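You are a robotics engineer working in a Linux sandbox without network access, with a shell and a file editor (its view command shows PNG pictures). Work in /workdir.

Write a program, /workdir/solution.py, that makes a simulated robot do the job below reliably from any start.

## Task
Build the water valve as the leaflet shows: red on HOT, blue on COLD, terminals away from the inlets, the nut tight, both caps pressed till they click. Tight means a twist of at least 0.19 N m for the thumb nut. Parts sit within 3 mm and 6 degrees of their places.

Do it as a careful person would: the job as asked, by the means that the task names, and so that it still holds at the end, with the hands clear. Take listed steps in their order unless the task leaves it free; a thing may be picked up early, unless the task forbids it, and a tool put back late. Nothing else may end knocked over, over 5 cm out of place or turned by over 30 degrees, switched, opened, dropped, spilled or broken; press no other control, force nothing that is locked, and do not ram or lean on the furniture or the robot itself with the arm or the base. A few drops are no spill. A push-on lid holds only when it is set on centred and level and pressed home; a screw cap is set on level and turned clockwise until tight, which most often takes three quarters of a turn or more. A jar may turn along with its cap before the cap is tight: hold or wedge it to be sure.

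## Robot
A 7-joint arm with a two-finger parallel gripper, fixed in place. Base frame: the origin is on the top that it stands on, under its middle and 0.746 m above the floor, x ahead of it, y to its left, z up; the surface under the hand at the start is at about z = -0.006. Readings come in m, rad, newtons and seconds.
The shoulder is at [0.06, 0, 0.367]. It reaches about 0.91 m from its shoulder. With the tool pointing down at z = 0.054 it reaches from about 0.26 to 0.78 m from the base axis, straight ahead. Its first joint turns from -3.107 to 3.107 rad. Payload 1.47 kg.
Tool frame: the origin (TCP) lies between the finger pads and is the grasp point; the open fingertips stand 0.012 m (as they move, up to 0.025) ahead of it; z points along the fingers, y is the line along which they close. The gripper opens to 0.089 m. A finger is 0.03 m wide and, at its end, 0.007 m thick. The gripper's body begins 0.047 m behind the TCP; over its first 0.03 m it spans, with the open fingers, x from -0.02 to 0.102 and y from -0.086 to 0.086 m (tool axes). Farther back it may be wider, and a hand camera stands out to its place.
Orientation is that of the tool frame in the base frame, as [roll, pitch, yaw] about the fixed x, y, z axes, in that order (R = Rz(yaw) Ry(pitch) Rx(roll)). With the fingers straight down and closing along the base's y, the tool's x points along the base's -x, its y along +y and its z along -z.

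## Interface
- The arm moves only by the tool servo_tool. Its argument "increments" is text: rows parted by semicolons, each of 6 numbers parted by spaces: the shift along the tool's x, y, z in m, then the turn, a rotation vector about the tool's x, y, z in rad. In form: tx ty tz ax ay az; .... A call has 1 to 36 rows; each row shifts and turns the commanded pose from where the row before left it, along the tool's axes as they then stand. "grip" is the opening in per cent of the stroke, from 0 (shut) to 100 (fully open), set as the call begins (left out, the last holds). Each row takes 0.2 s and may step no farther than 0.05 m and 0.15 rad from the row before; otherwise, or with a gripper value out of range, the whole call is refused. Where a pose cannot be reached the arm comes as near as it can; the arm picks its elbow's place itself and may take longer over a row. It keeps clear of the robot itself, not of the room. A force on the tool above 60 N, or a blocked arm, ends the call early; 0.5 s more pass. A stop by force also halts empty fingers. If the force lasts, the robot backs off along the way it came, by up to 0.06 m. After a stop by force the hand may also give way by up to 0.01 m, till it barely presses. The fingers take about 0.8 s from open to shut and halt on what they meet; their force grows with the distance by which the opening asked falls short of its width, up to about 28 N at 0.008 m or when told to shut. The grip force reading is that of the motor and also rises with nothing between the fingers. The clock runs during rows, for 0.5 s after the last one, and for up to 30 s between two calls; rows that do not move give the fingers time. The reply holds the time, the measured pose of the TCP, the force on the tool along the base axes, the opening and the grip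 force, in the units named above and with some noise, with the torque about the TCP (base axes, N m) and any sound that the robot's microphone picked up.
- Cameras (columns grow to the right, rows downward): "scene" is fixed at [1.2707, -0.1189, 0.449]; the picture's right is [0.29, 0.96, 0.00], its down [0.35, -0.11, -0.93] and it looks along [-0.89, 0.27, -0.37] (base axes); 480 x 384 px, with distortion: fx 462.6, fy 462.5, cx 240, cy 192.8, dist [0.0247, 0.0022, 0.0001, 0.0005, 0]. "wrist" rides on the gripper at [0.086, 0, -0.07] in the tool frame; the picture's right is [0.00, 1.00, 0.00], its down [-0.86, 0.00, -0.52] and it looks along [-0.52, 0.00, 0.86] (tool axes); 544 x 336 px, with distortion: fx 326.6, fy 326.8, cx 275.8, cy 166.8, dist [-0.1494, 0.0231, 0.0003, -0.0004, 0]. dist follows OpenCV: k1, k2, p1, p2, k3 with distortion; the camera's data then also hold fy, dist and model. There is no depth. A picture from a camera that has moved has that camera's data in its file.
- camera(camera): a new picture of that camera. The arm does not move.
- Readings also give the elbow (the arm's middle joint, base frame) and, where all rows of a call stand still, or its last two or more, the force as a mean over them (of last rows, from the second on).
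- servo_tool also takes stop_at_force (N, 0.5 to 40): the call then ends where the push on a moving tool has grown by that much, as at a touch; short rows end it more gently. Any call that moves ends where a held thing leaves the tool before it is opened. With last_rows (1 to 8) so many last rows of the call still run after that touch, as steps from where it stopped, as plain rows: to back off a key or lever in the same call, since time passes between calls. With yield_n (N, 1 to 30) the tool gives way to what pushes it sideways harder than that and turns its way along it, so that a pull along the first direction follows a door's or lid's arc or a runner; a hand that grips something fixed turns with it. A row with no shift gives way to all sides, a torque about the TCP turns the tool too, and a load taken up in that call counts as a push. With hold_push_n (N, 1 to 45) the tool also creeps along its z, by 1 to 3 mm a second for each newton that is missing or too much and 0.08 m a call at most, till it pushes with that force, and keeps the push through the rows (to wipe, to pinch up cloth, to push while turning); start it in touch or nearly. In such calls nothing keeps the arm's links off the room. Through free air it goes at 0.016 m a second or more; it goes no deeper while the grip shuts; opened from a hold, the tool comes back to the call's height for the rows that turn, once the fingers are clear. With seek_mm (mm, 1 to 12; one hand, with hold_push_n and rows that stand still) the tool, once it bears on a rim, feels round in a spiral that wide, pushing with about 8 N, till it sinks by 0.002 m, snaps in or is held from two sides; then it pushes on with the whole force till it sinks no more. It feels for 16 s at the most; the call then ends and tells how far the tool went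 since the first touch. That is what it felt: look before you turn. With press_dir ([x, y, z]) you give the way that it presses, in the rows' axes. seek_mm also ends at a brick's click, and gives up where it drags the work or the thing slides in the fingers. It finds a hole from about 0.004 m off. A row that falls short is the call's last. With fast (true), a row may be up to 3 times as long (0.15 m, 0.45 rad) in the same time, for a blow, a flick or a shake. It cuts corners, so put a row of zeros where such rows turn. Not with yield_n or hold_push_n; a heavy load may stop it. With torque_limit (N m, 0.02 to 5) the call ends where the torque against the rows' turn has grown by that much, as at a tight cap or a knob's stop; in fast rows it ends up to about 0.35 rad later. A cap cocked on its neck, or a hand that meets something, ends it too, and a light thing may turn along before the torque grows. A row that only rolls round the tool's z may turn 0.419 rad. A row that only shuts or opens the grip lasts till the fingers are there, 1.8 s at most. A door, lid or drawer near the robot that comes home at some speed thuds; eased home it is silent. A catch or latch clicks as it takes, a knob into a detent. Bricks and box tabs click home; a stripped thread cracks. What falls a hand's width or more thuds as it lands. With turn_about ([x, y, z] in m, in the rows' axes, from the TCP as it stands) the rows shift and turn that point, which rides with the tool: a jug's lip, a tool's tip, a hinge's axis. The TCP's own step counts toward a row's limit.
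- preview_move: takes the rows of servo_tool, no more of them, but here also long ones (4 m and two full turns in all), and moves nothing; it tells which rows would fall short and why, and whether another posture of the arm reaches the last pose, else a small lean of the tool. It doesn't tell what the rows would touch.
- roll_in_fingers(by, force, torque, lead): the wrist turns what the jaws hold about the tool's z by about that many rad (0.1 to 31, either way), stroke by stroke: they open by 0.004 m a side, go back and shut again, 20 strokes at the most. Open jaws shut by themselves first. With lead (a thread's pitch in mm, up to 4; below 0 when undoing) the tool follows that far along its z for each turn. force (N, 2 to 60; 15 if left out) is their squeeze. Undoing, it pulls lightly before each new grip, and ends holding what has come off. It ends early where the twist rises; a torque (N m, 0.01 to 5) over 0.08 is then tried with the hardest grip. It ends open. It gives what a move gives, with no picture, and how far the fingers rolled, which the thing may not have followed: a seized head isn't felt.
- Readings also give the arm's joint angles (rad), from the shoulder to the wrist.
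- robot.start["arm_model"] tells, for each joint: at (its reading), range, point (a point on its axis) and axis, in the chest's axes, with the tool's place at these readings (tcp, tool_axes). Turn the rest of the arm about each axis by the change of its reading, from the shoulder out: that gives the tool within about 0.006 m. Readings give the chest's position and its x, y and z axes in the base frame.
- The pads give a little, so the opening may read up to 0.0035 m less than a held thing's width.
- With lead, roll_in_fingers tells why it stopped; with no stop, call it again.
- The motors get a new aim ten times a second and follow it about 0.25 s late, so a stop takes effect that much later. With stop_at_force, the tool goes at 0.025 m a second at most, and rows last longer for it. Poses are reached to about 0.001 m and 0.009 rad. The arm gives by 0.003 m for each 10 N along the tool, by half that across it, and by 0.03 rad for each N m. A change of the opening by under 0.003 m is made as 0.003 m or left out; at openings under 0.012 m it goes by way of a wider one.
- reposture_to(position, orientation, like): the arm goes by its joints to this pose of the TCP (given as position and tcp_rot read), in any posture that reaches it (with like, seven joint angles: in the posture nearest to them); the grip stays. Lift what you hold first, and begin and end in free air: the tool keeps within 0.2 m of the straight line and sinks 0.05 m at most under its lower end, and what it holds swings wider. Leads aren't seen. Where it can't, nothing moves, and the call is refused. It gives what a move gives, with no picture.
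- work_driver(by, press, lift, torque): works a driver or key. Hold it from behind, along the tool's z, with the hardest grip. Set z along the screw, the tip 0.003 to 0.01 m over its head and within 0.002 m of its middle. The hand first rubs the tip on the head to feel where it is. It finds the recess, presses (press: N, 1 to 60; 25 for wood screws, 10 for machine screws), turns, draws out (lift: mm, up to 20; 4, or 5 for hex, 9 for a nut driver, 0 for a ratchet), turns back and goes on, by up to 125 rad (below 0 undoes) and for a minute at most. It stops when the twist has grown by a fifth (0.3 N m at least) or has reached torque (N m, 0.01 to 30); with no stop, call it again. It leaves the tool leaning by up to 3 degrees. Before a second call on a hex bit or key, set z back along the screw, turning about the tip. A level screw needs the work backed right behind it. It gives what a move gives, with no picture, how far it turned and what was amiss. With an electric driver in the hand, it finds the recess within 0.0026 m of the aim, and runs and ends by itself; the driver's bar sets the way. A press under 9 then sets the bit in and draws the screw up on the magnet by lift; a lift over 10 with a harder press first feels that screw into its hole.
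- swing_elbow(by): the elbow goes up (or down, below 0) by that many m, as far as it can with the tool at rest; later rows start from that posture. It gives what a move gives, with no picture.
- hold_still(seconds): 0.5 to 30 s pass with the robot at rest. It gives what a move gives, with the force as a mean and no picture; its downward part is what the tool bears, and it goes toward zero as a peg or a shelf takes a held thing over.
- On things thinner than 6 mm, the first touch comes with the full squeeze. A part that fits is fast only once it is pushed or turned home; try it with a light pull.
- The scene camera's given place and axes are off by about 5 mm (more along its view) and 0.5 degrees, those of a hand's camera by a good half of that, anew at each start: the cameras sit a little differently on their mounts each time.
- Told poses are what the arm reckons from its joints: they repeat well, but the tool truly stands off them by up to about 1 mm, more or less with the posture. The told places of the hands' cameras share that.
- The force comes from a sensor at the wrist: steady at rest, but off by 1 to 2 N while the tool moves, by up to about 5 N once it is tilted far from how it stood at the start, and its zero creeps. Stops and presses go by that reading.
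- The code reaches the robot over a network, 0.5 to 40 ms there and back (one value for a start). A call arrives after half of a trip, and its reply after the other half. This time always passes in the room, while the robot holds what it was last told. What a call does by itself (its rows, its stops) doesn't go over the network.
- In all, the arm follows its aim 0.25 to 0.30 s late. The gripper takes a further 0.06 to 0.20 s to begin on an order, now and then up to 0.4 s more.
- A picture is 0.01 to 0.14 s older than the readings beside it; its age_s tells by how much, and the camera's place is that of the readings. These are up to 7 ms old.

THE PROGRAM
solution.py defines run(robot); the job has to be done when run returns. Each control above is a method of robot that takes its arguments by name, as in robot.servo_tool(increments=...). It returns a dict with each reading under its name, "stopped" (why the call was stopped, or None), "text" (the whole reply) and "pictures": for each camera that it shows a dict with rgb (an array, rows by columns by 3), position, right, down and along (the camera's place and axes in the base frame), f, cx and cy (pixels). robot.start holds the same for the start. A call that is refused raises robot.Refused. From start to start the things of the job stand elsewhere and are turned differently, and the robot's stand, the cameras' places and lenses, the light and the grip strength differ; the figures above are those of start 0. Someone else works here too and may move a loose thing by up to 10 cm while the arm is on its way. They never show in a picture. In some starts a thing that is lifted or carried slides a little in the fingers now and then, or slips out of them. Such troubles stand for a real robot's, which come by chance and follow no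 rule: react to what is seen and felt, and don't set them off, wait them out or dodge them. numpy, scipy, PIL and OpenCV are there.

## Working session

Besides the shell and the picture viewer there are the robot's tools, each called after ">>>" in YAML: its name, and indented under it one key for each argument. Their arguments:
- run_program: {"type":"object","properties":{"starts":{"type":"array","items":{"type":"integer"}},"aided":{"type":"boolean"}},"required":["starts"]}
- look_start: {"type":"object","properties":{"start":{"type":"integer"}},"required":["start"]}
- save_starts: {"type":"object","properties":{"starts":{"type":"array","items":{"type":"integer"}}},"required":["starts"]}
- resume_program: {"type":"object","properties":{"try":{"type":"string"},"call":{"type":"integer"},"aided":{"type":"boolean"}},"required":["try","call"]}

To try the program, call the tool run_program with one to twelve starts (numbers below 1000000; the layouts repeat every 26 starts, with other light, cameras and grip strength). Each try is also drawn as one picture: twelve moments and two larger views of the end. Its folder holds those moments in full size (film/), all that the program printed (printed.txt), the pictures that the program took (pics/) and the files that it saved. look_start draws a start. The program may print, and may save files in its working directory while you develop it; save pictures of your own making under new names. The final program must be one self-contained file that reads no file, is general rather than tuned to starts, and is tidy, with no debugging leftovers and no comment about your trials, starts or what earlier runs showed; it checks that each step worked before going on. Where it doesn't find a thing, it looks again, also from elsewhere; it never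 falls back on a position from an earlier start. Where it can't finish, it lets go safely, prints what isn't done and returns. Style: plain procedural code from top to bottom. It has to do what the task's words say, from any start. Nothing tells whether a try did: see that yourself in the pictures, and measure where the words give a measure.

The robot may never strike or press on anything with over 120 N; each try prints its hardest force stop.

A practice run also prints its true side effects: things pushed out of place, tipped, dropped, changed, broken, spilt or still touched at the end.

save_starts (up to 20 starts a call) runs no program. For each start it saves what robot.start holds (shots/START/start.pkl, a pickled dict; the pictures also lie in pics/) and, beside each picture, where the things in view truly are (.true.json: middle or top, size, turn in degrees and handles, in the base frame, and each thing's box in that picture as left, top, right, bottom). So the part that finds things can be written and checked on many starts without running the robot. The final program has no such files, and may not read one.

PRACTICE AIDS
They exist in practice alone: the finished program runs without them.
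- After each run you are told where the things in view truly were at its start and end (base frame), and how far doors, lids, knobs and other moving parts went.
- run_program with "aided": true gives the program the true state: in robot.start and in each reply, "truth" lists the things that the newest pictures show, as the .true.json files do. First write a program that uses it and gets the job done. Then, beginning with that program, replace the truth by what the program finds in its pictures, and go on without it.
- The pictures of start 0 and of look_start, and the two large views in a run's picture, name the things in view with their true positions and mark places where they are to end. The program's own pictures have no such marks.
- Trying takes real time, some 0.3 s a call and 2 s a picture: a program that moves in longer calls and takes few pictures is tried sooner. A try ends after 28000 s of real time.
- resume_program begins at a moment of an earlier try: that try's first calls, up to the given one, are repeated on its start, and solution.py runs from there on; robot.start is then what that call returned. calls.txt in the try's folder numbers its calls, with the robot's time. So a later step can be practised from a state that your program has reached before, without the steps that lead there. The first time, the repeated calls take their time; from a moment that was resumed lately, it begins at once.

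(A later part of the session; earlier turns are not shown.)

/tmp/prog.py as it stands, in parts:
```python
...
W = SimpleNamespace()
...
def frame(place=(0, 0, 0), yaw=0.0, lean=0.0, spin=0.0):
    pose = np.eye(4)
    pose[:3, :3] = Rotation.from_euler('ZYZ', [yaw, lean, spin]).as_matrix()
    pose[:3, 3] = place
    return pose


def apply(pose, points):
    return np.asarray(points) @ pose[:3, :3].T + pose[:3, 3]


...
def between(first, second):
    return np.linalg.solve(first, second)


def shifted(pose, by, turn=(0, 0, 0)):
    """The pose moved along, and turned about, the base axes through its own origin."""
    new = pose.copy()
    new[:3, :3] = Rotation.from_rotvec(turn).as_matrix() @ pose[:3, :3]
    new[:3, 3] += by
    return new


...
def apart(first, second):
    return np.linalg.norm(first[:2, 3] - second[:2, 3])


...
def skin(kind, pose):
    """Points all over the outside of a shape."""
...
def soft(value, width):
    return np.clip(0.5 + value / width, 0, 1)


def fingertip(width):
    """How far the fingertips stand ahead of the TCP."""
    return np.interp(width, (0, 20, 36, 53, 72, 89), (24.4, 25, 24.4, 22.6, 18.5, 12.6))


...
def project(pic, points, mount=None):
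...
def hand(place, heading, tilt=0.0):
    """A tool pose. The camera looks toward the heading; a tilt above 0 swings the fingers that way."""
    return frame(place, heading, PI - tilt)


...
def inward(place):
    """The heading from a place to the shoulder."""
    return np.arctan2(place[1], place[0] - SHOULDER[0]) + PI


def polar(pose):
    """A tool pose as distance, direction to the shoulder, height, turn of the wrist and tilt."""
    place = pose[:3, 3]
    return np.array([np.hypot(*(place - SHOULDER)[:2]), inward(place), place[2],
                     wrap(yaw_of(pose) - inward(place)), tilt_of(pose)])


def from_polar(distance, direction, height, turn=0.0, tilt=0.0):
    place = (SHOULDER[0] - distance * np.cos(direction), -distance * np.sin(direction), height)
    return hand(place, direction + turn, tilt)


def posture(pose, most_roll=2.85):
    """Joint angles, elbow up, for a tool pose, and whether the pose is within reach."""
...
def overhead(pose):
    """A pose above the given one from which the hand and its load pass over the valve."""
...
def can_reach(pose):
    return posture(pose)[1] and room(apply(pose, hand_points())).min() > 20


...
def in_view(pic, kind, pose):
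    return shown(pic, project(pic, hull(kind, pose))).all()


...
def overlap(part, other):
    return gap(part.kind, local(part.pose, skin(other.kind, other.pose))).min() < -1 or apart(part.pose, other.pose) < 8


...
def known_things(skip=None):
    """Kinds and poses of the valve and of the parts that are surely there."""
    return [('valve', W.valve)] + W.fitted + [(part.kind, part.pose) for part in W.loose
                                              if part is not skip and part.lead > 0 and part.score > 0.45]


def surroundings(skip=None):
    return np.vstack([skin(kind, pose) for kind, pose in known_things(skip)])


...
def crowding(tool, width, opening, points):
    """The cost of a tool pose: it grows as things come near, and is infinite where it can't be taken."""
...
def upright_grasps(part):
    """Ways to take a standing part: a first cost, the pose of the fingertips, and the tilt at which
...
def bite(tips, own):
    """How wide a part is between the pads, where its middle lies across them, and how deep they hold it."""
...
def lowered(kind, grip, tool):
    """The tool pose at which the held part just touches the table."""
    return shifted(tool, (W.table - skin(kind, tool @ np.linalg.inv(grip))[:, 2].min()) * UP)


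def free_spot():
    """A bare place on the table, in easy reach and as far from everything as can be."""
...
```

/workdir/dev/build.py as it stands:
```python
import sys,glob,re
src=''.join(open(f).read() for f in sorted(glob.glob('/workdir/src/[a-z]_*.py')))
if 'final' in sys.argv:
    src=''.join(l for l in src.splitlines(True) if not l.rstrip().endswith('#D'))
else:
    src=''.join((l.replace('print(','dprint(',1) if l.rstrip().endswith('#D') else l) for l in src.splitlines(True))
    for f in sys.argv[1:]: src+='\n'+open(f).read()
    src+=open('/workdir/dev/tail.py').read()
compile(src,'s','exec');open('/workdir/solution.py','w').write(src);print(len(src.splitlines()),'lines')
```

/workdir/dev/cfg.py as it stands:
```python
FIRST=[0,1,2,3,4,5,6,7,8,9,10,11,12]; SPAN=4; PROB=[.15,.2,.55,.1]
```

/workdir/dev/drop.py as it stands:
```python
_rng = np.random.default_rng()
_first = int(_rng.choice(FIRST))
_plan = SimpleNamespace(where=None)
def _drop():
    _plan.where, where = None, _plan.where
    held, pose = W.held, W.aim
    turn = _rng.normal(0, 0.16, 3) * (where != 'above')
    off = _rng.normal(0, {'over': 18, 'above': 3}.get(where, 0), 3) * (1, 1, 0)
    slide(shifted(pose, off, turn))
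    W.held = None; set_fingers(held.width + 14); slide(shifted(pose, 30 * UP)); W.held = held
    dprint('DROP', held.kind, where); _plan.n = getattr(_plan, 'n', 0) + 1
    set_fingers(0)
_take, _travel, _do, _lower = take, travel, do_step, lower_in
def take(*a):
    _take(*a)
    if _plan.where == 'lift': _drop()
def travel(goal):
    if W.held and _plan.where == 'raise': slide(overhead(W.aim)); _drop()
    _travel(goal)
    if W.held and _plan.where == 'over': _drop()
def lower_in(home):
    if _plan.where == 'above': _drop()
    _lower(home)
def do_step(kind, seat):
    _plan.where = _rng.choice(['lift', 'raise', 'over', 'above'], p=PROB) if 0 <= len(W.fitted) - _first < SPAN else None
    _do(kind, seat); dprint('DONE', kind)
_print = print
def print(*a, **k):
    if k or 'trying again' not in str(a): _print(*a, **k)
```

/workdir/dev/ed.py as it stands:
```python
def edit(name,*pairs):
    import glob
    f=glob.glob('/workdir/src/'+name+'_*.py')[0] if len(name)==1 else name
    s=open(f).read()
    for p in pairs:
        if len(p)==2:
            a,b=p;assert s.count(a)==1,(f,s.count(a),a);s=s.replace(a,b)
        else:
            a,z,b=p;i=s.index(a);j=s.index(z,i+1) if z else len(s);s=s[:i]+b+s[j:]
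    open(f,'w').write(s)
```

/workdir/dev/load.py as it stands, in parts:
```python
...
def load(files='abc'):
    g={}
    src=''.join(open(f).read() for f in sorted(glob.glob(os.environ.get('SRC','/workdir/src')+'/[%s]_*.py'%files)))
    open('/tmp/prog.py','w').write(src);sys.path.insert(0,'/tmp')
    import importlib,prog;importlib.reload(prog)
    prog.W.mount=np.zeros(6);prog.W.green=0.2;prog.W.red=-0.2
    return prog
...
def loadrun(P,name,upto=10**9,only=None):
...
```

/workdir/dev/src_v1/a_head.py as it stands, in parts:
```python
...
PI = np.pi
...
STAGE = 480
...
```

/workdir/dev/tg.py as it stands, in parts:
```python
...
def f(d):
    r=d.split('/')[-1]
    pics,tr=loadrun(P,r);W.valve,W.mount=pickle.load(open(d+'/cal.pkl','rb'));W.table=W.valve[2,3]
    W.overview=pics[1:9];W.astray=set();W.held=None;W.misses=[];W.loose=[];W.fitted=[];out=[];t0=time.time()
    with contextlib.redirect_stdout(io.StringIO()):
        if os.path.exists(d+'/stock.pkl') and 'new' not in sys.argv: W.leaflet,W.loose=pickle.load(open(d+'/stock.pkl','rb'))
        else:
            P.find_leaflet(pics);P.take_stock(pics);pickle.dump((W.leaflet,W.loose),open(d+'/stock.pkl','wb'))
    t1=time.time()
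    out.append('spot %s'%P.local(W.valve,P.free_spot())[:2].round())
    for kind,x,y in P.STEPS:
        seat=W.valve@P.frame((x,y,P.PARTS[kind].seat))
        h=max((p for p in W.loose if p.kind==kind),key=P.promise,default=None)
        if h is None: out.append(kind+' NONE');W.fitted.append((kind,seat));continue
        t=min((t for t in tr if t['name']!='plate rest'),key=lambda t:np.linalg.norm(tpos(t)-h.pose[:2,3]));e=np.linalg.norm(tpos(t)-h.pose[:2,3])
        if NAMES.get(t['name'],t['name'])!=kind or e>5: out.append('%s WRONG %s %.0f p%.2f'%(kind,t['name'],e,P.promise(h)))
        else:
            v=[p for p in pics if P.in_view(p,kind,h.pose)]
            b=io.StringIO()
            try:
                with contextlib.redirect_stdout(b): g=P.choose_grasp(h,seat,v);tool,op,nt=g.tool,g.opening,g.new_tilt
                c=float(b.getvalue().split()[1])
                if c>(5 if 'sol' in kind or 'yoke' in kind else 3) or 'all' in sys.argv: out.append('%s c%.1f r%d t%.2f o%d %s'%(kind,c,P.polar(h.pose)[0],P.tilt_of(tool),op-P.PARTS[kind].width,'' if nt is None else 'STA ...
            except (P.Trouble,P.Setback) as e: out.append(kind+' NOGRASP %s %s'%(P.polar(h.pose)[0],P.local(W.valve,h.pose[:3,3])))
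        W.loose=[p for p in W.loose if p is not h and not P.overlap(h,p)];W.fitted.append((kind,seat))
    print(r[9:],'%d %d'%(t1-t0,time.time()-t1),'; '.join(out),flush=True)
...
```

View /tmp/m.png

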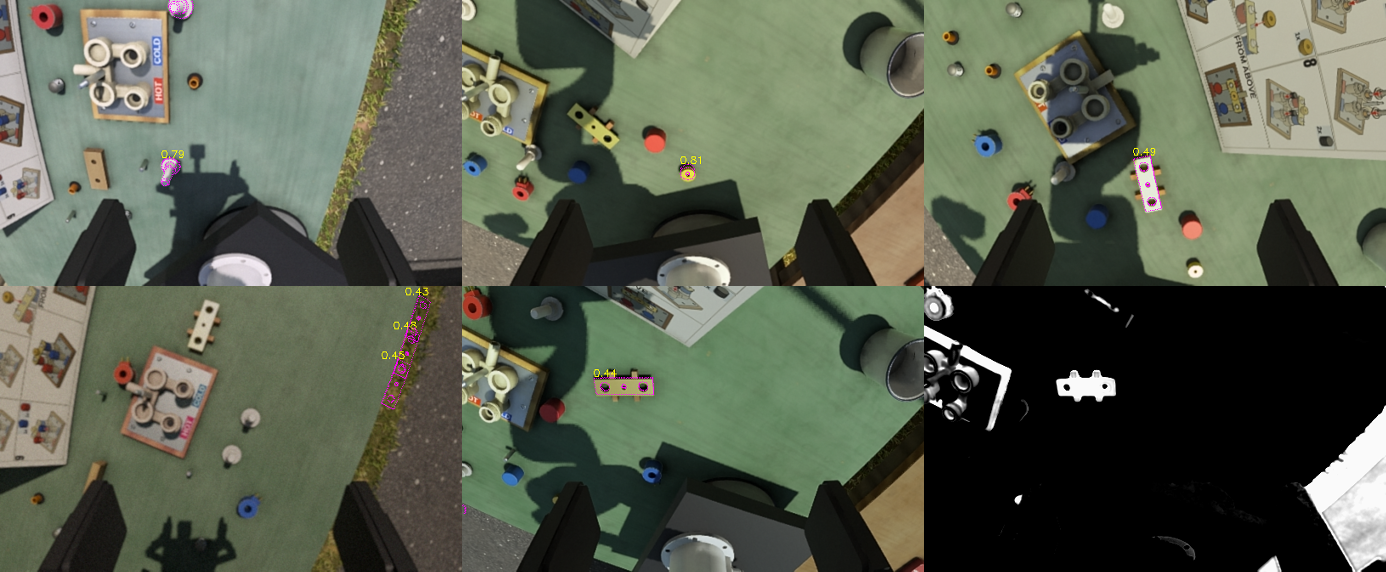

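```bash
cd /workdir/dev; cat > t.py <<'E'
from load import *
P=load('abcdefg');W=P.W;ims=[]
for s,kind in ((110,'guide tube'),(112,'thumb nut'),(112,'yoke plate'),(116,'yoke plate'),(121,'yoke plate')):
    d=glob.glob('/workdir/runs/01[1-3]_start%d'%s)[0];pics,tr=loadrun(P,d.split('/')[-1]);W.valve,W.mount=pickle.load(open(d+'/cal.pkl','rb'));W.table=W.valve[2,3]
    W.leaflet,W.loose=pickle.load(open(d+'/stock.pkl','rb'));W.misses=[];W.fitted=[]
    t=min((t for t in tr if t['name']==kind),key=lambda t:t['centre'][0]);c=np.array(t['centre'])*1000
    if kind!='yoke plate':
        h=min((p for p in W.loose if p.kind==kind),key=lambda p:np.linalg.norm(p.pose[:2,3]-c[:2]));own=P.skin(kind,h.pose);pts=P.surroundings(h)
        print([(k,p[:3,3].round()) for k,p in P.known_things(h) if P.apart(p,h.pose)<130])
        for cost,tips,nt in P.upright_grasps(h):
            if abs(P.polar(tips)[3])<.09 and nt in(.15,.3,.45) and abs(cost-7-3*nt)<.01:
                w,ce,de=P.bite(tips,own);tool=tips@P.frame((0,ce,-P.fingertip(w)));g=P.between(h.pose,tool)
                print(s,nt,np.array([w,de]),P.posture(tool)[1],P.can_reach(P.overhead(tool)),P.crowding(tool,w,w+13,pts),P.crowding(P.shifted(P.lowered(kind,g,P.from_polar(480,np.pi,0,0,nt)),-.5*P.UP),w,w,pts[:0]))
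    else:
        pose=P.frame((*c[:2],W.table+12),np.radians(t['yaw']));v=[p for p in pics if P.in_view(p,kind,pose)]
        print([tuple(p.rgb[tuple(P.project(p,P.apply(pose,(13,0,3))).round().astype(int)[::-1])].tolist()) for p in v],len([t for t in tr if t['name']==kind]))
E
python3 t.py
```

```text
[('plunger', array([291., -18.,  -4.]))]
110 0.15 [13.15 14.04] True True 0.019724794022480955 142.32130081627798
110 0.3 [13.15 11.95] True True 0.031004397104231522 165.23153101747616
110 0.45 [13.15 10.9 ] True True 0.04192686984974341 184.98433895811695
[('red cap', array([289.,  -2.,  -6.]))]
112 0.15 [24.71 11.04] False True inf 197.55580028675146
112 0.3 [24.71 10.41] True True 0.03235297779850547 212.79156807685536
112 0.45 [24.71  8.1 ] True True 0.04356123090116249 216.78965071136466
[(243, 244, 180), (230, 235, 218), (200, 198, 104), (209, 204, 93), (244, 246, 194), (242, 246, 209), (246, 248, 203)] 1
[(181, 165, 92), (203, 195, 175), (207, 199, 179), (187, 172, 109), (173, 162, 120), (212, 202, 176), (189, 182, 161), (198, 187, 158), (206, 192, 162), (201, 190, 173), (203, 195, 167)] 1
[(200, 210, 216), (173, 170, 108), (204, 214, 210), (200, 204, 185), (197, 198, 157)] 1
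```

```bash
cd /workdir/dev; python3 - <<'E'
from ed import edit
edit('c',
("    glint = soft(rgb.min(2) - 215, 30) * 0.7\n",""),
("    dark = soft(lighting[..., 0] / lighting[..., 1] - logs[..., 1] - 0.35, 0.3)\n",
 "    dimness = lighting[..., 0] / lighting[..., 1] - logs[..., 1]\n    dark, glint = soft(dimness - 0.35, 0.3), 0.65 * np.maximum(soft(-dimness - 0.3, 0.2), soft(rgb.min(2) - 215, 30))\n"))
edit('f',
("    best = SimpleNamespace(cost=60, tool=None)\n","    best, spot = SimpleNamespace(cost=60, tool=None), free_spot()\n"),
("from_polar(STAGE, PI, 0, 0, new_tilt)","hand(spot, inward(spot), new_tilt)"))
E
sed -i "s/t=min((t for t in tr if t\['name'\]!='plate rest'),key=lambda t:np.linalg.norm(tpos(t)-h.pose\[:2,3\]))/t=min((t for t in tr if t['name']!='plate rest'),key=lambda t:np.linalg.norm(tpos(t)-h.pose[:2,3])-4*(NAMES.get(t['name'],t['name'])==kind))/; s/if c>(5 if 'sol' in kind or 'yoke' in kind else 3) or/if P.promise(h)<.55: out.append('%s p%.2f'%(kind,P.promise(h)))\n                if c>(5 if nt is None else 10) or/" tg.py; python3 tg.py '01[1-3]_*' new 2>&1 | sed -E 's/spot \[[^]]*\];? ?//' | cut -c1-230
```

```text
18 19 6 
19 20 6 
24 16 5 plunger p0.54
25 19 6 
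104 20 6 
105 18 7 plunger p0.51; blue solenoid c23.2 r679 t0.00 o24 ; inlet screen p0.55
107 16 6 plunger p0.50
106 21 7 inlet screen p0.54
108 17 6 plunger p0.54; blue solenoid c11.9 r786 t-0.80 o12 STAGE
109 18 6 
110 17 6 inlet screen p0.53
111 17 6 
112 18 5 plunger p0.43; plunger p0.40
113 17 7 blue solenoid p0.47; blue solenoid c23.8 r581 t0.00 o19 
114 19 6 red solenoid p0.51; blue solenoid p0.51
115 18 5 
117 15 5 
116 18 6 inlet screen p0.55
118 15 5 plunger p0.55
119 15 5 plunger p0.55
120 14 5 
121 14 6 blue solenoid c32.8 r141 t-0.45 o28 STAGE
124 20 6 blue solenoid p0.49; inlet screen p0.51; inlet screen c10.7 r143 t0.30 o13 STAGE
125 18 5 
126 15 5 
127 15 6 
```

```bash
cd /workdir/dev; python3 - <<'E'
from ed import edit
edit('e',
('''                W.loose = [part for part in W.loose if part.pose is not W.valve]
''','''            empty.append''','''                part = SimpleNamespace(kind=kind, pose=pose, score=max(score, 0.7), lead=1.0)
                W.loose = [other for other in W.loose if other.pose is not W.valve and not overlap(part, other)] + [part]
                return part, pics
'''))
edit('f',("if other is not part and not overlap(part, other)]","if other is not part]"))
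E
python3 build.py cfg.py drop.py
```

```text
1464 lines
```

>>> run_program:
  starts: [28,29,30,31,32,33,34,35]
  aided: true

```text
start 28: the program did not end by itself; ended at 205 s after 139 calls; force stops 0; side effects: none; picture: runs/017_start28/film.png
truly, at the start (base frame, m): valve diaphragm middle [0.567, 0.015, -0.001], turned -68.0 degrees; valve plunger middle [0.295, 0.14, 0.007], turned 141.0 degrees; guide tube middle [0.379, 0.068, 0.018], turned -50.0 degrees; red solenoid middle [0.703, 0.144, 0.004], turned -95.0 degrees; inlet screen middle [0.155, 0.258, 0.002], turned 91.0 degrees; valve diaphragm middle [0.388, 0.178, -0.001], turned -172.0 degrees; valve plunger middle [0.706, 0.202, 0.007], turned 130.0 degrees; guide tube middle [0.33, 0.199, 0.018], turned -13.0 degrees; blue solenoid middle [0.456, 0.087, 0.004], turned -39.0 degrees; inlet screen middle [0.507, 0.152, 0.002], turned 153.0 degrees; yoke plate middle [0.681, 0.343, 0.004], turned 25.0 degrees; red dust cap middle [0.801, 0.259, 0.004], turned -77.0 degrees; blue dust cap middle [0.563, 0.146, 0.004], turned -65.0 degrees; thumb nut middle [0.645, 0.197, -0.001], turned -126.0 degrees; plunger holder middle [0.325, 0.288, -0.002], turned 3.0 degrees; leaflet middle [0.391, 0.479, 0.123], turned -3.0 degrees
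truly, at the end (base frame, m): valve diaphragm middle [0.542, 0.253, 0.035], turned -45.0 degrees; valve plunger middle [0.295, 0.14, 0.007], turned 141.0 degrees; guide tube middle [0.379, 0.068, 0.018], turned -50.0 degrees; red solenoid middle [0.703, 0.144, 0.004], turned -95.0 degrees; inlet screen middle [0.155, 0.258, 0.002], turned 91.0 degrees; valve diaphragm middle [0.483, 0.25, 0.035], turned -179.0 degrees; valve plunger middle [0.706, 0.202, 0.007], turned 130.0 degrees; guide tube middle [0.33, 0.199, 0.018], turned -13.0 degrees; blue solenoid middle [0.456, 0.087, 0.004], turned -39.0 degrees; inlet screen middle [0.507, 0.152, 0.002], turned 153.0 degrees; yoke plate middle [0.681, 0.343, 0.004], turned 25.0 degrees; red dust cap middle [0.801, 0.259, 0.004], turned -77.0 degrees; blue dust cap middle [0.563, 0.146, 0.004], turned -65.0 degrees; thumb nut middle [0.645, 0.197, -0.001], turned -126.0 degrees; plunger holder middle [0.325, 0.288, -0.002], turned 3.0 degrees; leaflet middle [0.391, 0.479, 0.123], turned -3.0 degrees

start 29: the program did not end by itself; ended at 149 s after 102 calls; force stops 0; side effects: none; picture: runs/017_start29/film.png
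truly, at the start (base frame, m): valve diaphragm middle [0.523, 0.184, 0.0], turned -150.0 degrees; valve plunger middle [0.399, -0.068, 0.008], turned 111.0 degrees; guide tube middle [0.334, 0.129, 0.019], turned 17.0 degrees; red solenoid middle [0.192, -0.253, 0.005], turned 117.0 degrees; inlet screen middle [0.569, 0.261, 0.003], turned -70.0 degrees; valve diaphragm middle [0.628, 0.061, 0.0], turned -8.0 degrees; valve plunger middle [0.776, 0.245, 0.008], turned -111.0 degrees; guide tube middle [0.311, 0.228, 0.019], turned -12.0 degrees; blue solenoid middle [0.141, -0.188, 0.005], turned -32.0 degrees; inlet screen middle [0.654, 0.214, 0.003], turned 0.0 degrees; yoke plate middle [0.309, -0.131, 0.005], turned -163.0 degrees; red dust cap middle [0.259, 0.126, 0.005], turned -83.0 degrees; blue dust cap middle [0.429, 0.243, 0.005], turned -155.0 degrees; thumb nut middle [0.159, -0.092, 0.0], turned 166.0 degrees
truly, at the end (base frame, m): valve diaphragm middle [0.523, 0.184, 0.0], turned -150.0 degrees; valve plunger middle [0.399, -0.068, 0.008], turned 111.0 degrees; guide tube middle [0.334, 0.129, 0.019], turned 17.0 degrees; red solenoid middle [0.192, -0.253, 0.005], turned 117.0 degrees; inlet screen middle [0.569, 0.261, 0.003], turned -70.0 degrees; valve diaphragm middle [0.51, 0.034, 0.0], turned 41.0 degrees; valve plunger middle [0.776, 0.245, 0.008], turned -111.0 degrees; guide tube middle [0.311, 0.228, 0.019], turned -12.0 degrees; blue solenoid middle [0.141, -0.188, 0.005], turned -32.0 degrees; inlet screen middle [0.654, 0.214, 0.003], turned 0.0 degrees; yoke plate middle [0.309, -0.131, 0.005], turned -163.0 degrees; red dust cap middle [0.259, 0.126, 0.005], turned -83.0 degrees; blue dust cap middle [0.429, 0.243, 0.005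], turned -155.0 degrees; thumb nut middle [0.159, -0.092, 0.0], turned 166.0 degrees; plunger holder middle [0.622, 0.12, -0.001], turned -140.0 degrees; plate rest middle [0.309, -0.131, -0.002], turned -163.0 degrees

start 30: the program did not end by itself; ended at 308 s after 211 calls; force stops 0; side effects: valve plunger hot is still touched; picture: runs/017_start30/film.png
truly, at the start (base frame, m): valve diaphragm middle [0.378, 0.227, 0.001], turned -110.0 degrees; valve plunger middle [0.196, 0.027, 0.008], turned 70.0 degrees; guide tube middle [0.448, -0.028, 0.02], turned 46.0 degrees; red solenoid middle [0.739, 0.13, 0.005], turned -67.0 degrees; inlet screen middle [0.337, 0.091, 0.004], turned 136.0 degrees; valve diaphragm middle [0.377, 0.148, 0.001], turned 95.0 degrees; valve plunger middle [0.628, 0.088, 0.008], turned -81.0 degrees; guide tube middle [0.549, 0.251, 0.02], turned 163.0 degrees; blue solenoid middle [0.824, 0.188, 0.005], turned 13.0 degrees; inlet screen middle [0.47, 0.202, 0.004], turned -163.0 degrees; yoke plate middle [0.711, 0.203, 0.006], turned -16.0 degrees; red dust cap middle [0.87, 0.025, 0.005], turned -8.0 degrees; blue dust cap middle [0.591, -0.042, 0.005], turned -72.0 degrees; thumb nut middle [0.716, -0.036, 0.001], turned 164.0 degrees
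truly, at the end (base frame, m): valve diaphragm middle [0.519, 0.15, 0.037], turned -121.0 degrees; valve plunger middle [0.519, 0.15, 0.074], turned 88.0 degrees; guide tube middle [0.448, -0.028, 0.02], turned 46.0 degrees; red solenoid middle [0.739, 0.13, 0.005], turned -67.0 degrees; inlet screen middle [0.337, 0.091, 0.004], turned 136.0 degrees; valve diaphragm middle [0.462, 0.145, 0.037], turned 91.0 degrees; valve plunger middle [0.462, 0.145, 0.047], turned -66.0 degrees; guide tube middle [0.549, 0.251, 0.02], turned 163.0 degrees; blue solenoid middle [0.824, 0.188, 0.005], turned 13.0 degrees; inlet screen middle [0.47, 0.202, 0.004], turned -163.0 degrees; yoke plate middle [0.711, 0.203, 0.006], turned -16.0 degrees; red dust cap middle [0.87, 0.025, 0.005], turned -8.0 degrees; blue dust cap middle [0.591, -0.042, 0.005], turned -72.0 degrees; thumb nut middle [0.716, -0.036, 0.001], turned 164.0 degrees; plate rest middle [0.711, 0.203, -0.002], turned -16.0 degrees; plunger holder middle [0.302, 0.181, -0.001], turned 5.0 degrees

start 31: the program did not end by itself; ended at 264 s after 170 calls; force stops 0; side effects: none; picture: runs/017_start31/film.png
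truly, at the start (base frame, m): valve diaphragm middle [0.736, -0.121, 0.007], turned -175.0 degrees; valve plunger middle [0.761, -0.214, 0.015], turned -61.0 degrees; guide tube middle [0.671, 0.043, 0.026], turned 121.0 degrees; red solenoid middle [0.373, 0.076, 0.012], turned -24.0 degrees; inlet screen middle [0.589, 0.085, 0.01], turned 64.0 degrees; valve diaphragm middle [0.618, 0.002, 0.007], turned 120.0 degrees; valve plunger middle [0.602, 0.049, 0.015], turned 164.0 degrees; guide tube middle [0.645, -0.213, 0.026], turned -102.0 degrees; blue solenoid middle [0.355, -0.12, 0.012], turned 131.0 degrees; inlet screen middle [0.523, -0.232, 0.01], turned 125.0 degrees; yoke plate middle [0.324, -0.196, 0.012], turned -177.0 degrees; red dust cap middle [0.421, -0.179, 0.012], turned -10.0 degrees; blue dust cap middle [0.339, -0.294, 0.012], turned 173.0 degrees; thumb nut middle [0.473, 0.046, 0.007], turned 64.0 degrees; plate rest middle [0.324, -0.196, 0.005], turned -177.0 degrees
truly, at the end (base frame, m): valve diaphragm middle [0.516, -0.146, 0.043], turned -178.0 degrees; valve plunger middle [0.761, -0.214, 0.015], turned -61.0 degrees; guide tube middle [0.671, 0.043, 0.026], turned 121.0 degrees; red solenoid middle [0.373, 0.076, 0.012], turned -24.0 degrees; inlet screen middle [0.589, 0.085, 0.01], turned 64.0 degrees; valve diaphragm middle [0.574, -0.139, 0.043], turned 105.0 degrees; valve plunger middle [0.574, -0.139, 0.054], turned 141.0 degrees; guide tube middle [0.645, -0.213, 0.026], turned -102.0 degrees; blue solenoid middle [0.355, -0.12, 0.012], turned 131.0 degrees; inlet screen middle [0.523, -0.232, 0.01], turned 125.0 degrees; yoke plate middle [0.324, -0.196, 0.012], turned -177.0 degrees; red dust cap middle [0.421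, -0.179, 0.012], turned -10.0 degrees; blue dust cap middle [0.339, -0.294, 0.012], turned 173.0 degrees; thumb nut middle [0.473, 0.046, 0.007], turned 64.0 degrees; plunger holder middle [0.734, -0.168, 0.006], turned -173.0 degrees; leaflet middle [0.613, -0.38, 0.132], turned -171.0 degrees

start 32: the program did not end by itself; ended at 835 s after 548 calls; force stops 0; side effects: none; picture: runs/017_start32/film.png
truly, at the start (base frame, m): valve diaphragm middle [0.361, 0.129, 0.005], turned 13.0 degrees; valve plunger middle [0.293, -0.019, 0.012], turned -113.0 degrees; guide tube middle [0.255, -0.043, 0.024], turned 108.0 degrees; red solenoid middle [0.545, -0.12, 0.009], turned -65.0 degrees; inlet screen middle [0.478, -0.038, 0.008], turned -35.0 degrees; valve diaphragm middle [0.321, -0.187, 0.005], turned 162.0 degrees; valve plunger middle [0.333, 0.194, 0.012], turned 91.0 degrees; guide tube middle [0.402, -0.253, 0.024], turned -81.0 degrees; blue solenoid middle [0.482, -0.435, 0.009], turned 168.0 degrees; inlet screen middle [0.249, 0.113, 0.008], turned 70.0 degrees; yoke plate middle [0.617, -0.223, 0.01], turned -73.0 degrees; red dust cap middle [0.68, -0.194, 0.009], turned 139.0 degrees; blue dust cap middle [0.596, -0.3, 0.009], turned 39.0 degrees; thumb nut middle [0.474, -0.269, 0.005], turned -116.0 degrees; leaflet middle [0.582, 0.079, 0.129], turned -54.0 degrees; plunger holder middle [0.348, 0.055, 0.003], turned -51.0 degrees
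truly, at the end (base frame, m):

start 33: the program did not end by itself; ended at 452 s after 288 calls; force stops 0; side effects: none; picture: runs/017_start33/film.png
truly, at the start (base frame, m): valve diaphragm middle [0.127, 0.273, 0.003], turned 27.0 degrees; valve plunger middle [0.311, -0.021, 0.011], turned 103.0 degrees; guide tube middle [0.359, -0.003, 0.022], turned 168.0 degrees; red solenoid middle [0.466, 0.057, 0.008], turned -13.0 degrees; inlet screen middle [0.337, 0.191, 0.006], turned 120.0 degrees; valve diaphragm middle [0.362, 0.077, 0.003], turned 99.0 degrees; valve plunger middle [0.585, 0.21, 0.011], turned -42.0 degrees; guide tube middle [0.194, 0.169, 0.022], turned 70.0 degrees; blue solenoid middle [0.571, 0.276, 0.008], turned -179.0 degrees; inlet screen middle [0.321, 0.135, 0.006], turned -47.0 degrees; yoke plate middle [0.691, 0.185, 0.008], turned -8.0 degrees; red dust cap middle [0.702, 0.359, 0.008], turned -109.0 degrees; blue dust cap middle [0.605, 0.1, 0.008], turned -20.0 degrees; thumb nut middle [0.786, 0.123, 0.003], turned 121.0 degrees; plunger holder middle [0.3, 0.241, 0.002], turned -2.0 degrees; leaflet middle [0.402, 0.446, 0.128], turned 5.0 degrees
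truly, at the end (base frame, m): valve diaphragm middle [0.512, 0.186, 0.039], turned -30.0 degrees; valve plunger middle [0.512, 0.186, 0.05], turned 123.0 degrees; guide tube middle [0.454, 0.189, 0.061], turned -174.0 degrees; red solenoid middle [0.466, 0.057, 0.008], turned -13.0 degrees; inlet screen middle [0.337, 0.191, 0.006], turned 120.0 degrees; guide tube middle [0.478, 0.138, 0.023], turned 166.0 degrees; blue solenoid middle [0.571, 0.276, 0.008], turned -179.0 degrees; inlet screen middle [0.321, 0.135, 0.006], turned -47.0 degrees; yoke plate middle [0.691, 0.185, 0.008], turned -8.0 degrees; red dust cap middle [0.702, 0.359, 0.008], turned -109.0 degrees; blue dust cap middle [0.605, 0.1, 0.008], turned -20.0 degrees; thumb nut middle [0.786, 0.123, 0.003], turned 121.0 degrees; plunger holder middle [0.3, 0.241, 0.002], turned -2.0 degrees; leaflet middle [0.402, 0.446, 0.128], turned 5.0 degrees; plate rest middle [0.691, 0.185, 0.001], turned -8.0 degrees

start 34: the program did not end by itself; ended at 118 s after 84 calls; force stops 0; side effects: valve diaphragm hot is still touched; picture: runs/017_start34/film.png
truly, at the start (base frame, m): valve diaphragm middle [0.446, 0.37, 0.002], turned 27.0 degrees; valve plunger middle [0.717, 0.425, 0.009], turned 88.0 degrees; guide tube middle [0.568, 0.203, 0.021], turned -85.0 degrees; red solenoid middle [0.261, 0.279, 0.006], turned -123.0 degrees; inlet screen middle [0.544, 0.354, 0.004], turned 47.0 degrees; valve diaphragm middle [0.482, 0.457, 0.002], turned -111.0 degrees; valve plunger middle [0.609, 0.443, 0.009], turned -32.0 degrees; guide tube middle [0.32, 0.22, 0.021], turned 7.0 degrees; blue solenoid middle [0.332, 0.356, 0.006], turned -10.0 degrees; inlet screen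 middle [0.433, 0.433, 0.004], turned -109.0 degrees; yoke plate middle [0.337, 0.087, 0.007], turned -153.0 degrees; red dust cap middle [0.286, 0.0, 0.006], turned 174.0 degrees; blue dust cap middle [0.263, 0.152, 0.006], turned -80.0 degrees; thumb nut middle [0.208, -0.032, 0.002], turned 104.0 degrees
truly, at the end (base frame, m): valve diaphragm middle [0.475, 0.231, 0.059], turned 20.0 degrees; valve plunger middle [0.717, 0.425, 0.009], turned 88.0 degrees; guide tube middle [0.568, 0.203, 0.021], turned -85.0 degrees; red solenoid middle [0.261, 0.279, 0.006], turned -123.0 degrees; inlet screen middle [0.544, 0.354, 0.004], turned 47.0 degrees; valve diaphragm middle [0.482, 0.457, 0.002], turned -111.0 degrees; valve plunger middle [0.609, 0.443, 0.009], turned -32.0 degrees; guide tube middle [0.32, 0.22, 0.021], turned 7.0 degrees; blue solenoid middle [0.332, 0.356, 0.006], turned -10.0 degrees; inlet screen middle [0.433, 0.433, 0.004], turned -109.0 degrees; yoke plate middle [0.337, 0.087, 0.007], turned -153.0 degrees; red dust cap middle [0.286, 0.0, 0.006], turned 174.0 degrees; blue dust cap middle [0.263, 0.152, 0.006], turned -80.0 degrees; thumb nut middle [0.208, -0.032, 0.002], turned 104.0 degrees; plunger holder middle [0.619, 0.309, 0.0], turned -134.0 degrees; plate rest middle [0.337, 0.087, -0.001], turned -153.0 degrees

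start 35: the program did not end by itself; ended at 149 s after 106 calls; force stops 0; side effects: none; picture: runs/017_start35/film.png
truly, at the start (base frame, m): valve diaphragm middle [0.29, -0.025, 0.008], turned 49.0 degrees; valve plunger middle [0.439, 0.134, 0.016], turned 28.0 degrees; guide tube middle [0.57, -0.117, 0.027], turned 170.0 degrees; red solenoid middle [0.681, -0.335, 0.013], turned 11.0 degrees; inlet screen middle [0.237, 0.201, 0.011], turned 0.0 degrees; valve diaphragm middle [0.224, 0.014, 0.008], turned 122.0 degrees; valve plunger middle [0.253, 0.12, 0.016], turned -150.0 degrees; guide tube middle [0.302, 0.236, 0.027], turned 124.0 degrees; blue solenoid middle [0.556, -0.302, 0.013], turned 130.0 degrees; inlet screen middle [0.479, 0.063, 0.011], turned -40.0 degrees; yoke plate middle [0.67, -0.096, 0.013], turned -40.0 degrees; red dust cap middle [0.311, -0.206, 0.013], turned -140.0 degrees; blue dust cap middle [0.63, -0.193, 0.013], turned -126.0 degrees; thumb nut middle [0.311, -0.098, 0.008], turned 141.0 degrees; plunger holder middle [0.343, 0.14, 0.016], turned -41.0 degrees; leaflet middle [0.62, 0.206, 0.132], turned -48.0 degrees
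truly, at the end (base frame, m): valve diaphragm middle [0.429, 0.002, 0.044], turned 39.0 degrees; valve plunger middle [0.439, 0.134, 0.016], turned 28.0 degrees; guide tube middle [0.57, -0.117, 0.027], turned 170.0 degrees; red solenoid middle [0.681, -0.335, 0.013], turned 11.0 degrees; inlet screen middle [0.237, 0.201, 0.011], turned 0.0 degrees; valve diaphragm middle [0.224, 0.014, 0.008], turned 122.0 degrees; valve plunger middle [0.253, 0.12, 0.016], turned -150.0 degrees; guide tube middle [0.302, 0.236, 0.027], turned 124.0 degrees; blue solenoid middle [0.556, -0.302, 0.013], turned 130.0 degrees; inlet screen middle [0.479, 0.063, 0.011], turned -40.0 degrees; yoke plate middle [0.67, -0.096, 0.013], turned -40.0 degrees; red dust cap middle [0.311, -0.206, 0.013], turned -140.0 degrees; blue dust cap middle [0.63, -0.193, 0.013], turned -126.0 degrees; thumb nut middle [0.311, -0.098, 0.008], turned 141.0 degrees; plunger holder middle [0.343, 0.14, 0.016], turned -41.0 degrees; leaflet middle [0.62, 0.206, 0.132], turned -48.0 degrees
```

```bash
cd /workdir; ls; ls runs | tail -20; dmesg 2>/dev/null | tail -20; free -m; cat dev/tail.py; cat dev/cfg.py; cat dev/drop.py; wc -l src/*.py
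```

```text
dev
pics
runs
shots
solution.py
src
start0
014_start6
014_start9
015_start0
015_start4
015_start6
015_start9
016_start1
016_start10
016_start11
016_start2
016_start5
016_start7
017_start28
017_start29
017_start30
017_start31
017_start32
017_start33
017_start34
017_start35
               total        used        free      shared  buff/cache   available
Mem:            3984         313        3737          13         115        3671
Swap:              0           0           0


import pickle as _pk, time as _time, traceback as _tb, sys as _sys
_LOG = []
_run = run
class _Spy:
    def __init__(self, robot):
        self._r = robot; self.start = robot.start; self.Refused = robot.Refused; self.n = 0
    def __getattr__(self, name):
        f = getattr(self._r, name)
        def call(**k):
            self.n += 1
            st = []; fr = _sys._getframe(1)
            while fr and fr.f_code.co_name != 'run': st.append('%s:%d' % (fr.f_code.co_name, fr.f_lineno)); fr = fr.f_back
            try: r = f(**k)
            except Exception as e:
                _LOG.append((self.n, name, k, {'refused': str(e)}, st, None)); raise
            q = {a: b for a, b in r.items() if a != 'pictures'}
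            if name == 'camera': q['shot'] = {a: b for a, b in r['pictures'][k['camera']].items() if a != 'rgb'}
            _LOG.append((self.n, name, k, q, st, _state() if name == 'camera' else None))
            return r
        return call
def _state():
    import copy
    return copy.deepcopy({a: b for a, b in vars(W).items() if a not in ('robot', 'pics', 'reply', 'overview')})
_out = open('dev.txt', 'w')
def dprint(*a):
    print('#%d' % W.robot.n, *a, file=_out, flush=True)
def run(robot):
    np.set_printoptions(suppress=True, linewidth=200, precision=2)
    t = _time.time(); c = _time.process_time()
    try: _run(_Spy(robot))
    except Exception as e: print('CRASH', repr(e), [(f.name, f.lineno) for f in _tb.extract_tb(e.__traceback__)])
    _pk.dump((_LOG, _state()), open('log.pkl', 'wb'))
    print('real %d cpu %d' % (_time.time() - t, _time.process_time() - c))
FIRST=[0,1,2,3,4,5,6,7,8,9,10,11,12]; SPAN=4; PROB=[.15,.2,.55,.1]
_rng = np.random.default_rng()
_first = int(_rng.choice(FIRST))
_plan = SimpleNamespace(where=None)
def _drop():
    _plan.where, where = None, _plan.where
    held, pose = W.held, W.aim
    turn = _rng.normal(0, 0.16, 3) * (where != 'above')
    off = _rng.normal(0, {'over': 18, 'above': 3}.get(where, 0), 3) * (1, 1, 0)
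    slide(shifted(pose, off, turn))
    W.held = None; set_fingers(held.width + 14); slide(shifted(pose, 30 * UP)); W.held = held
    dprint('DROP', held.kind, where); _plan.n = getattr(_plan, 'n', 0) + 1
    set_fingers(0)
_take, _travel, _do, _lower = take, travel, do_step, lower_in
def take(*a):
    _take(*a)
    if _plan.where == 'lift': _drop()
def travel(goal):
    if W.held and _plan.where == 'raise': slide(overhead(W.aim)); _drop()
    _travel(goal)
    if W.held and _plan.where == 'over': _drop()
def lower_in(home):
    if _plan.where == 'above': _drop()
    _lower(home)
def do_step(kind, seat):
    _plan.where = _rng.choice(['lift', 'raise', 'over', 'above'], p=PROB) if 0 <= len(W.fitted) - _first < SPAN else None
    _do(kind, seat); dprint('DONE', kind)
_print = print
def print(*a, **k):
    if k or 'trying again' not in str(a): _print(*a, **k)
  100 src/a_head.py
  145 src/b_geo.py
  237 src/c_see.py
  201 src/d_move.py
  316 src/e_find.py
  251 src/f_pick.py
  118 src/g_fit.py
   29 src/z_run.py
 1397 total
```

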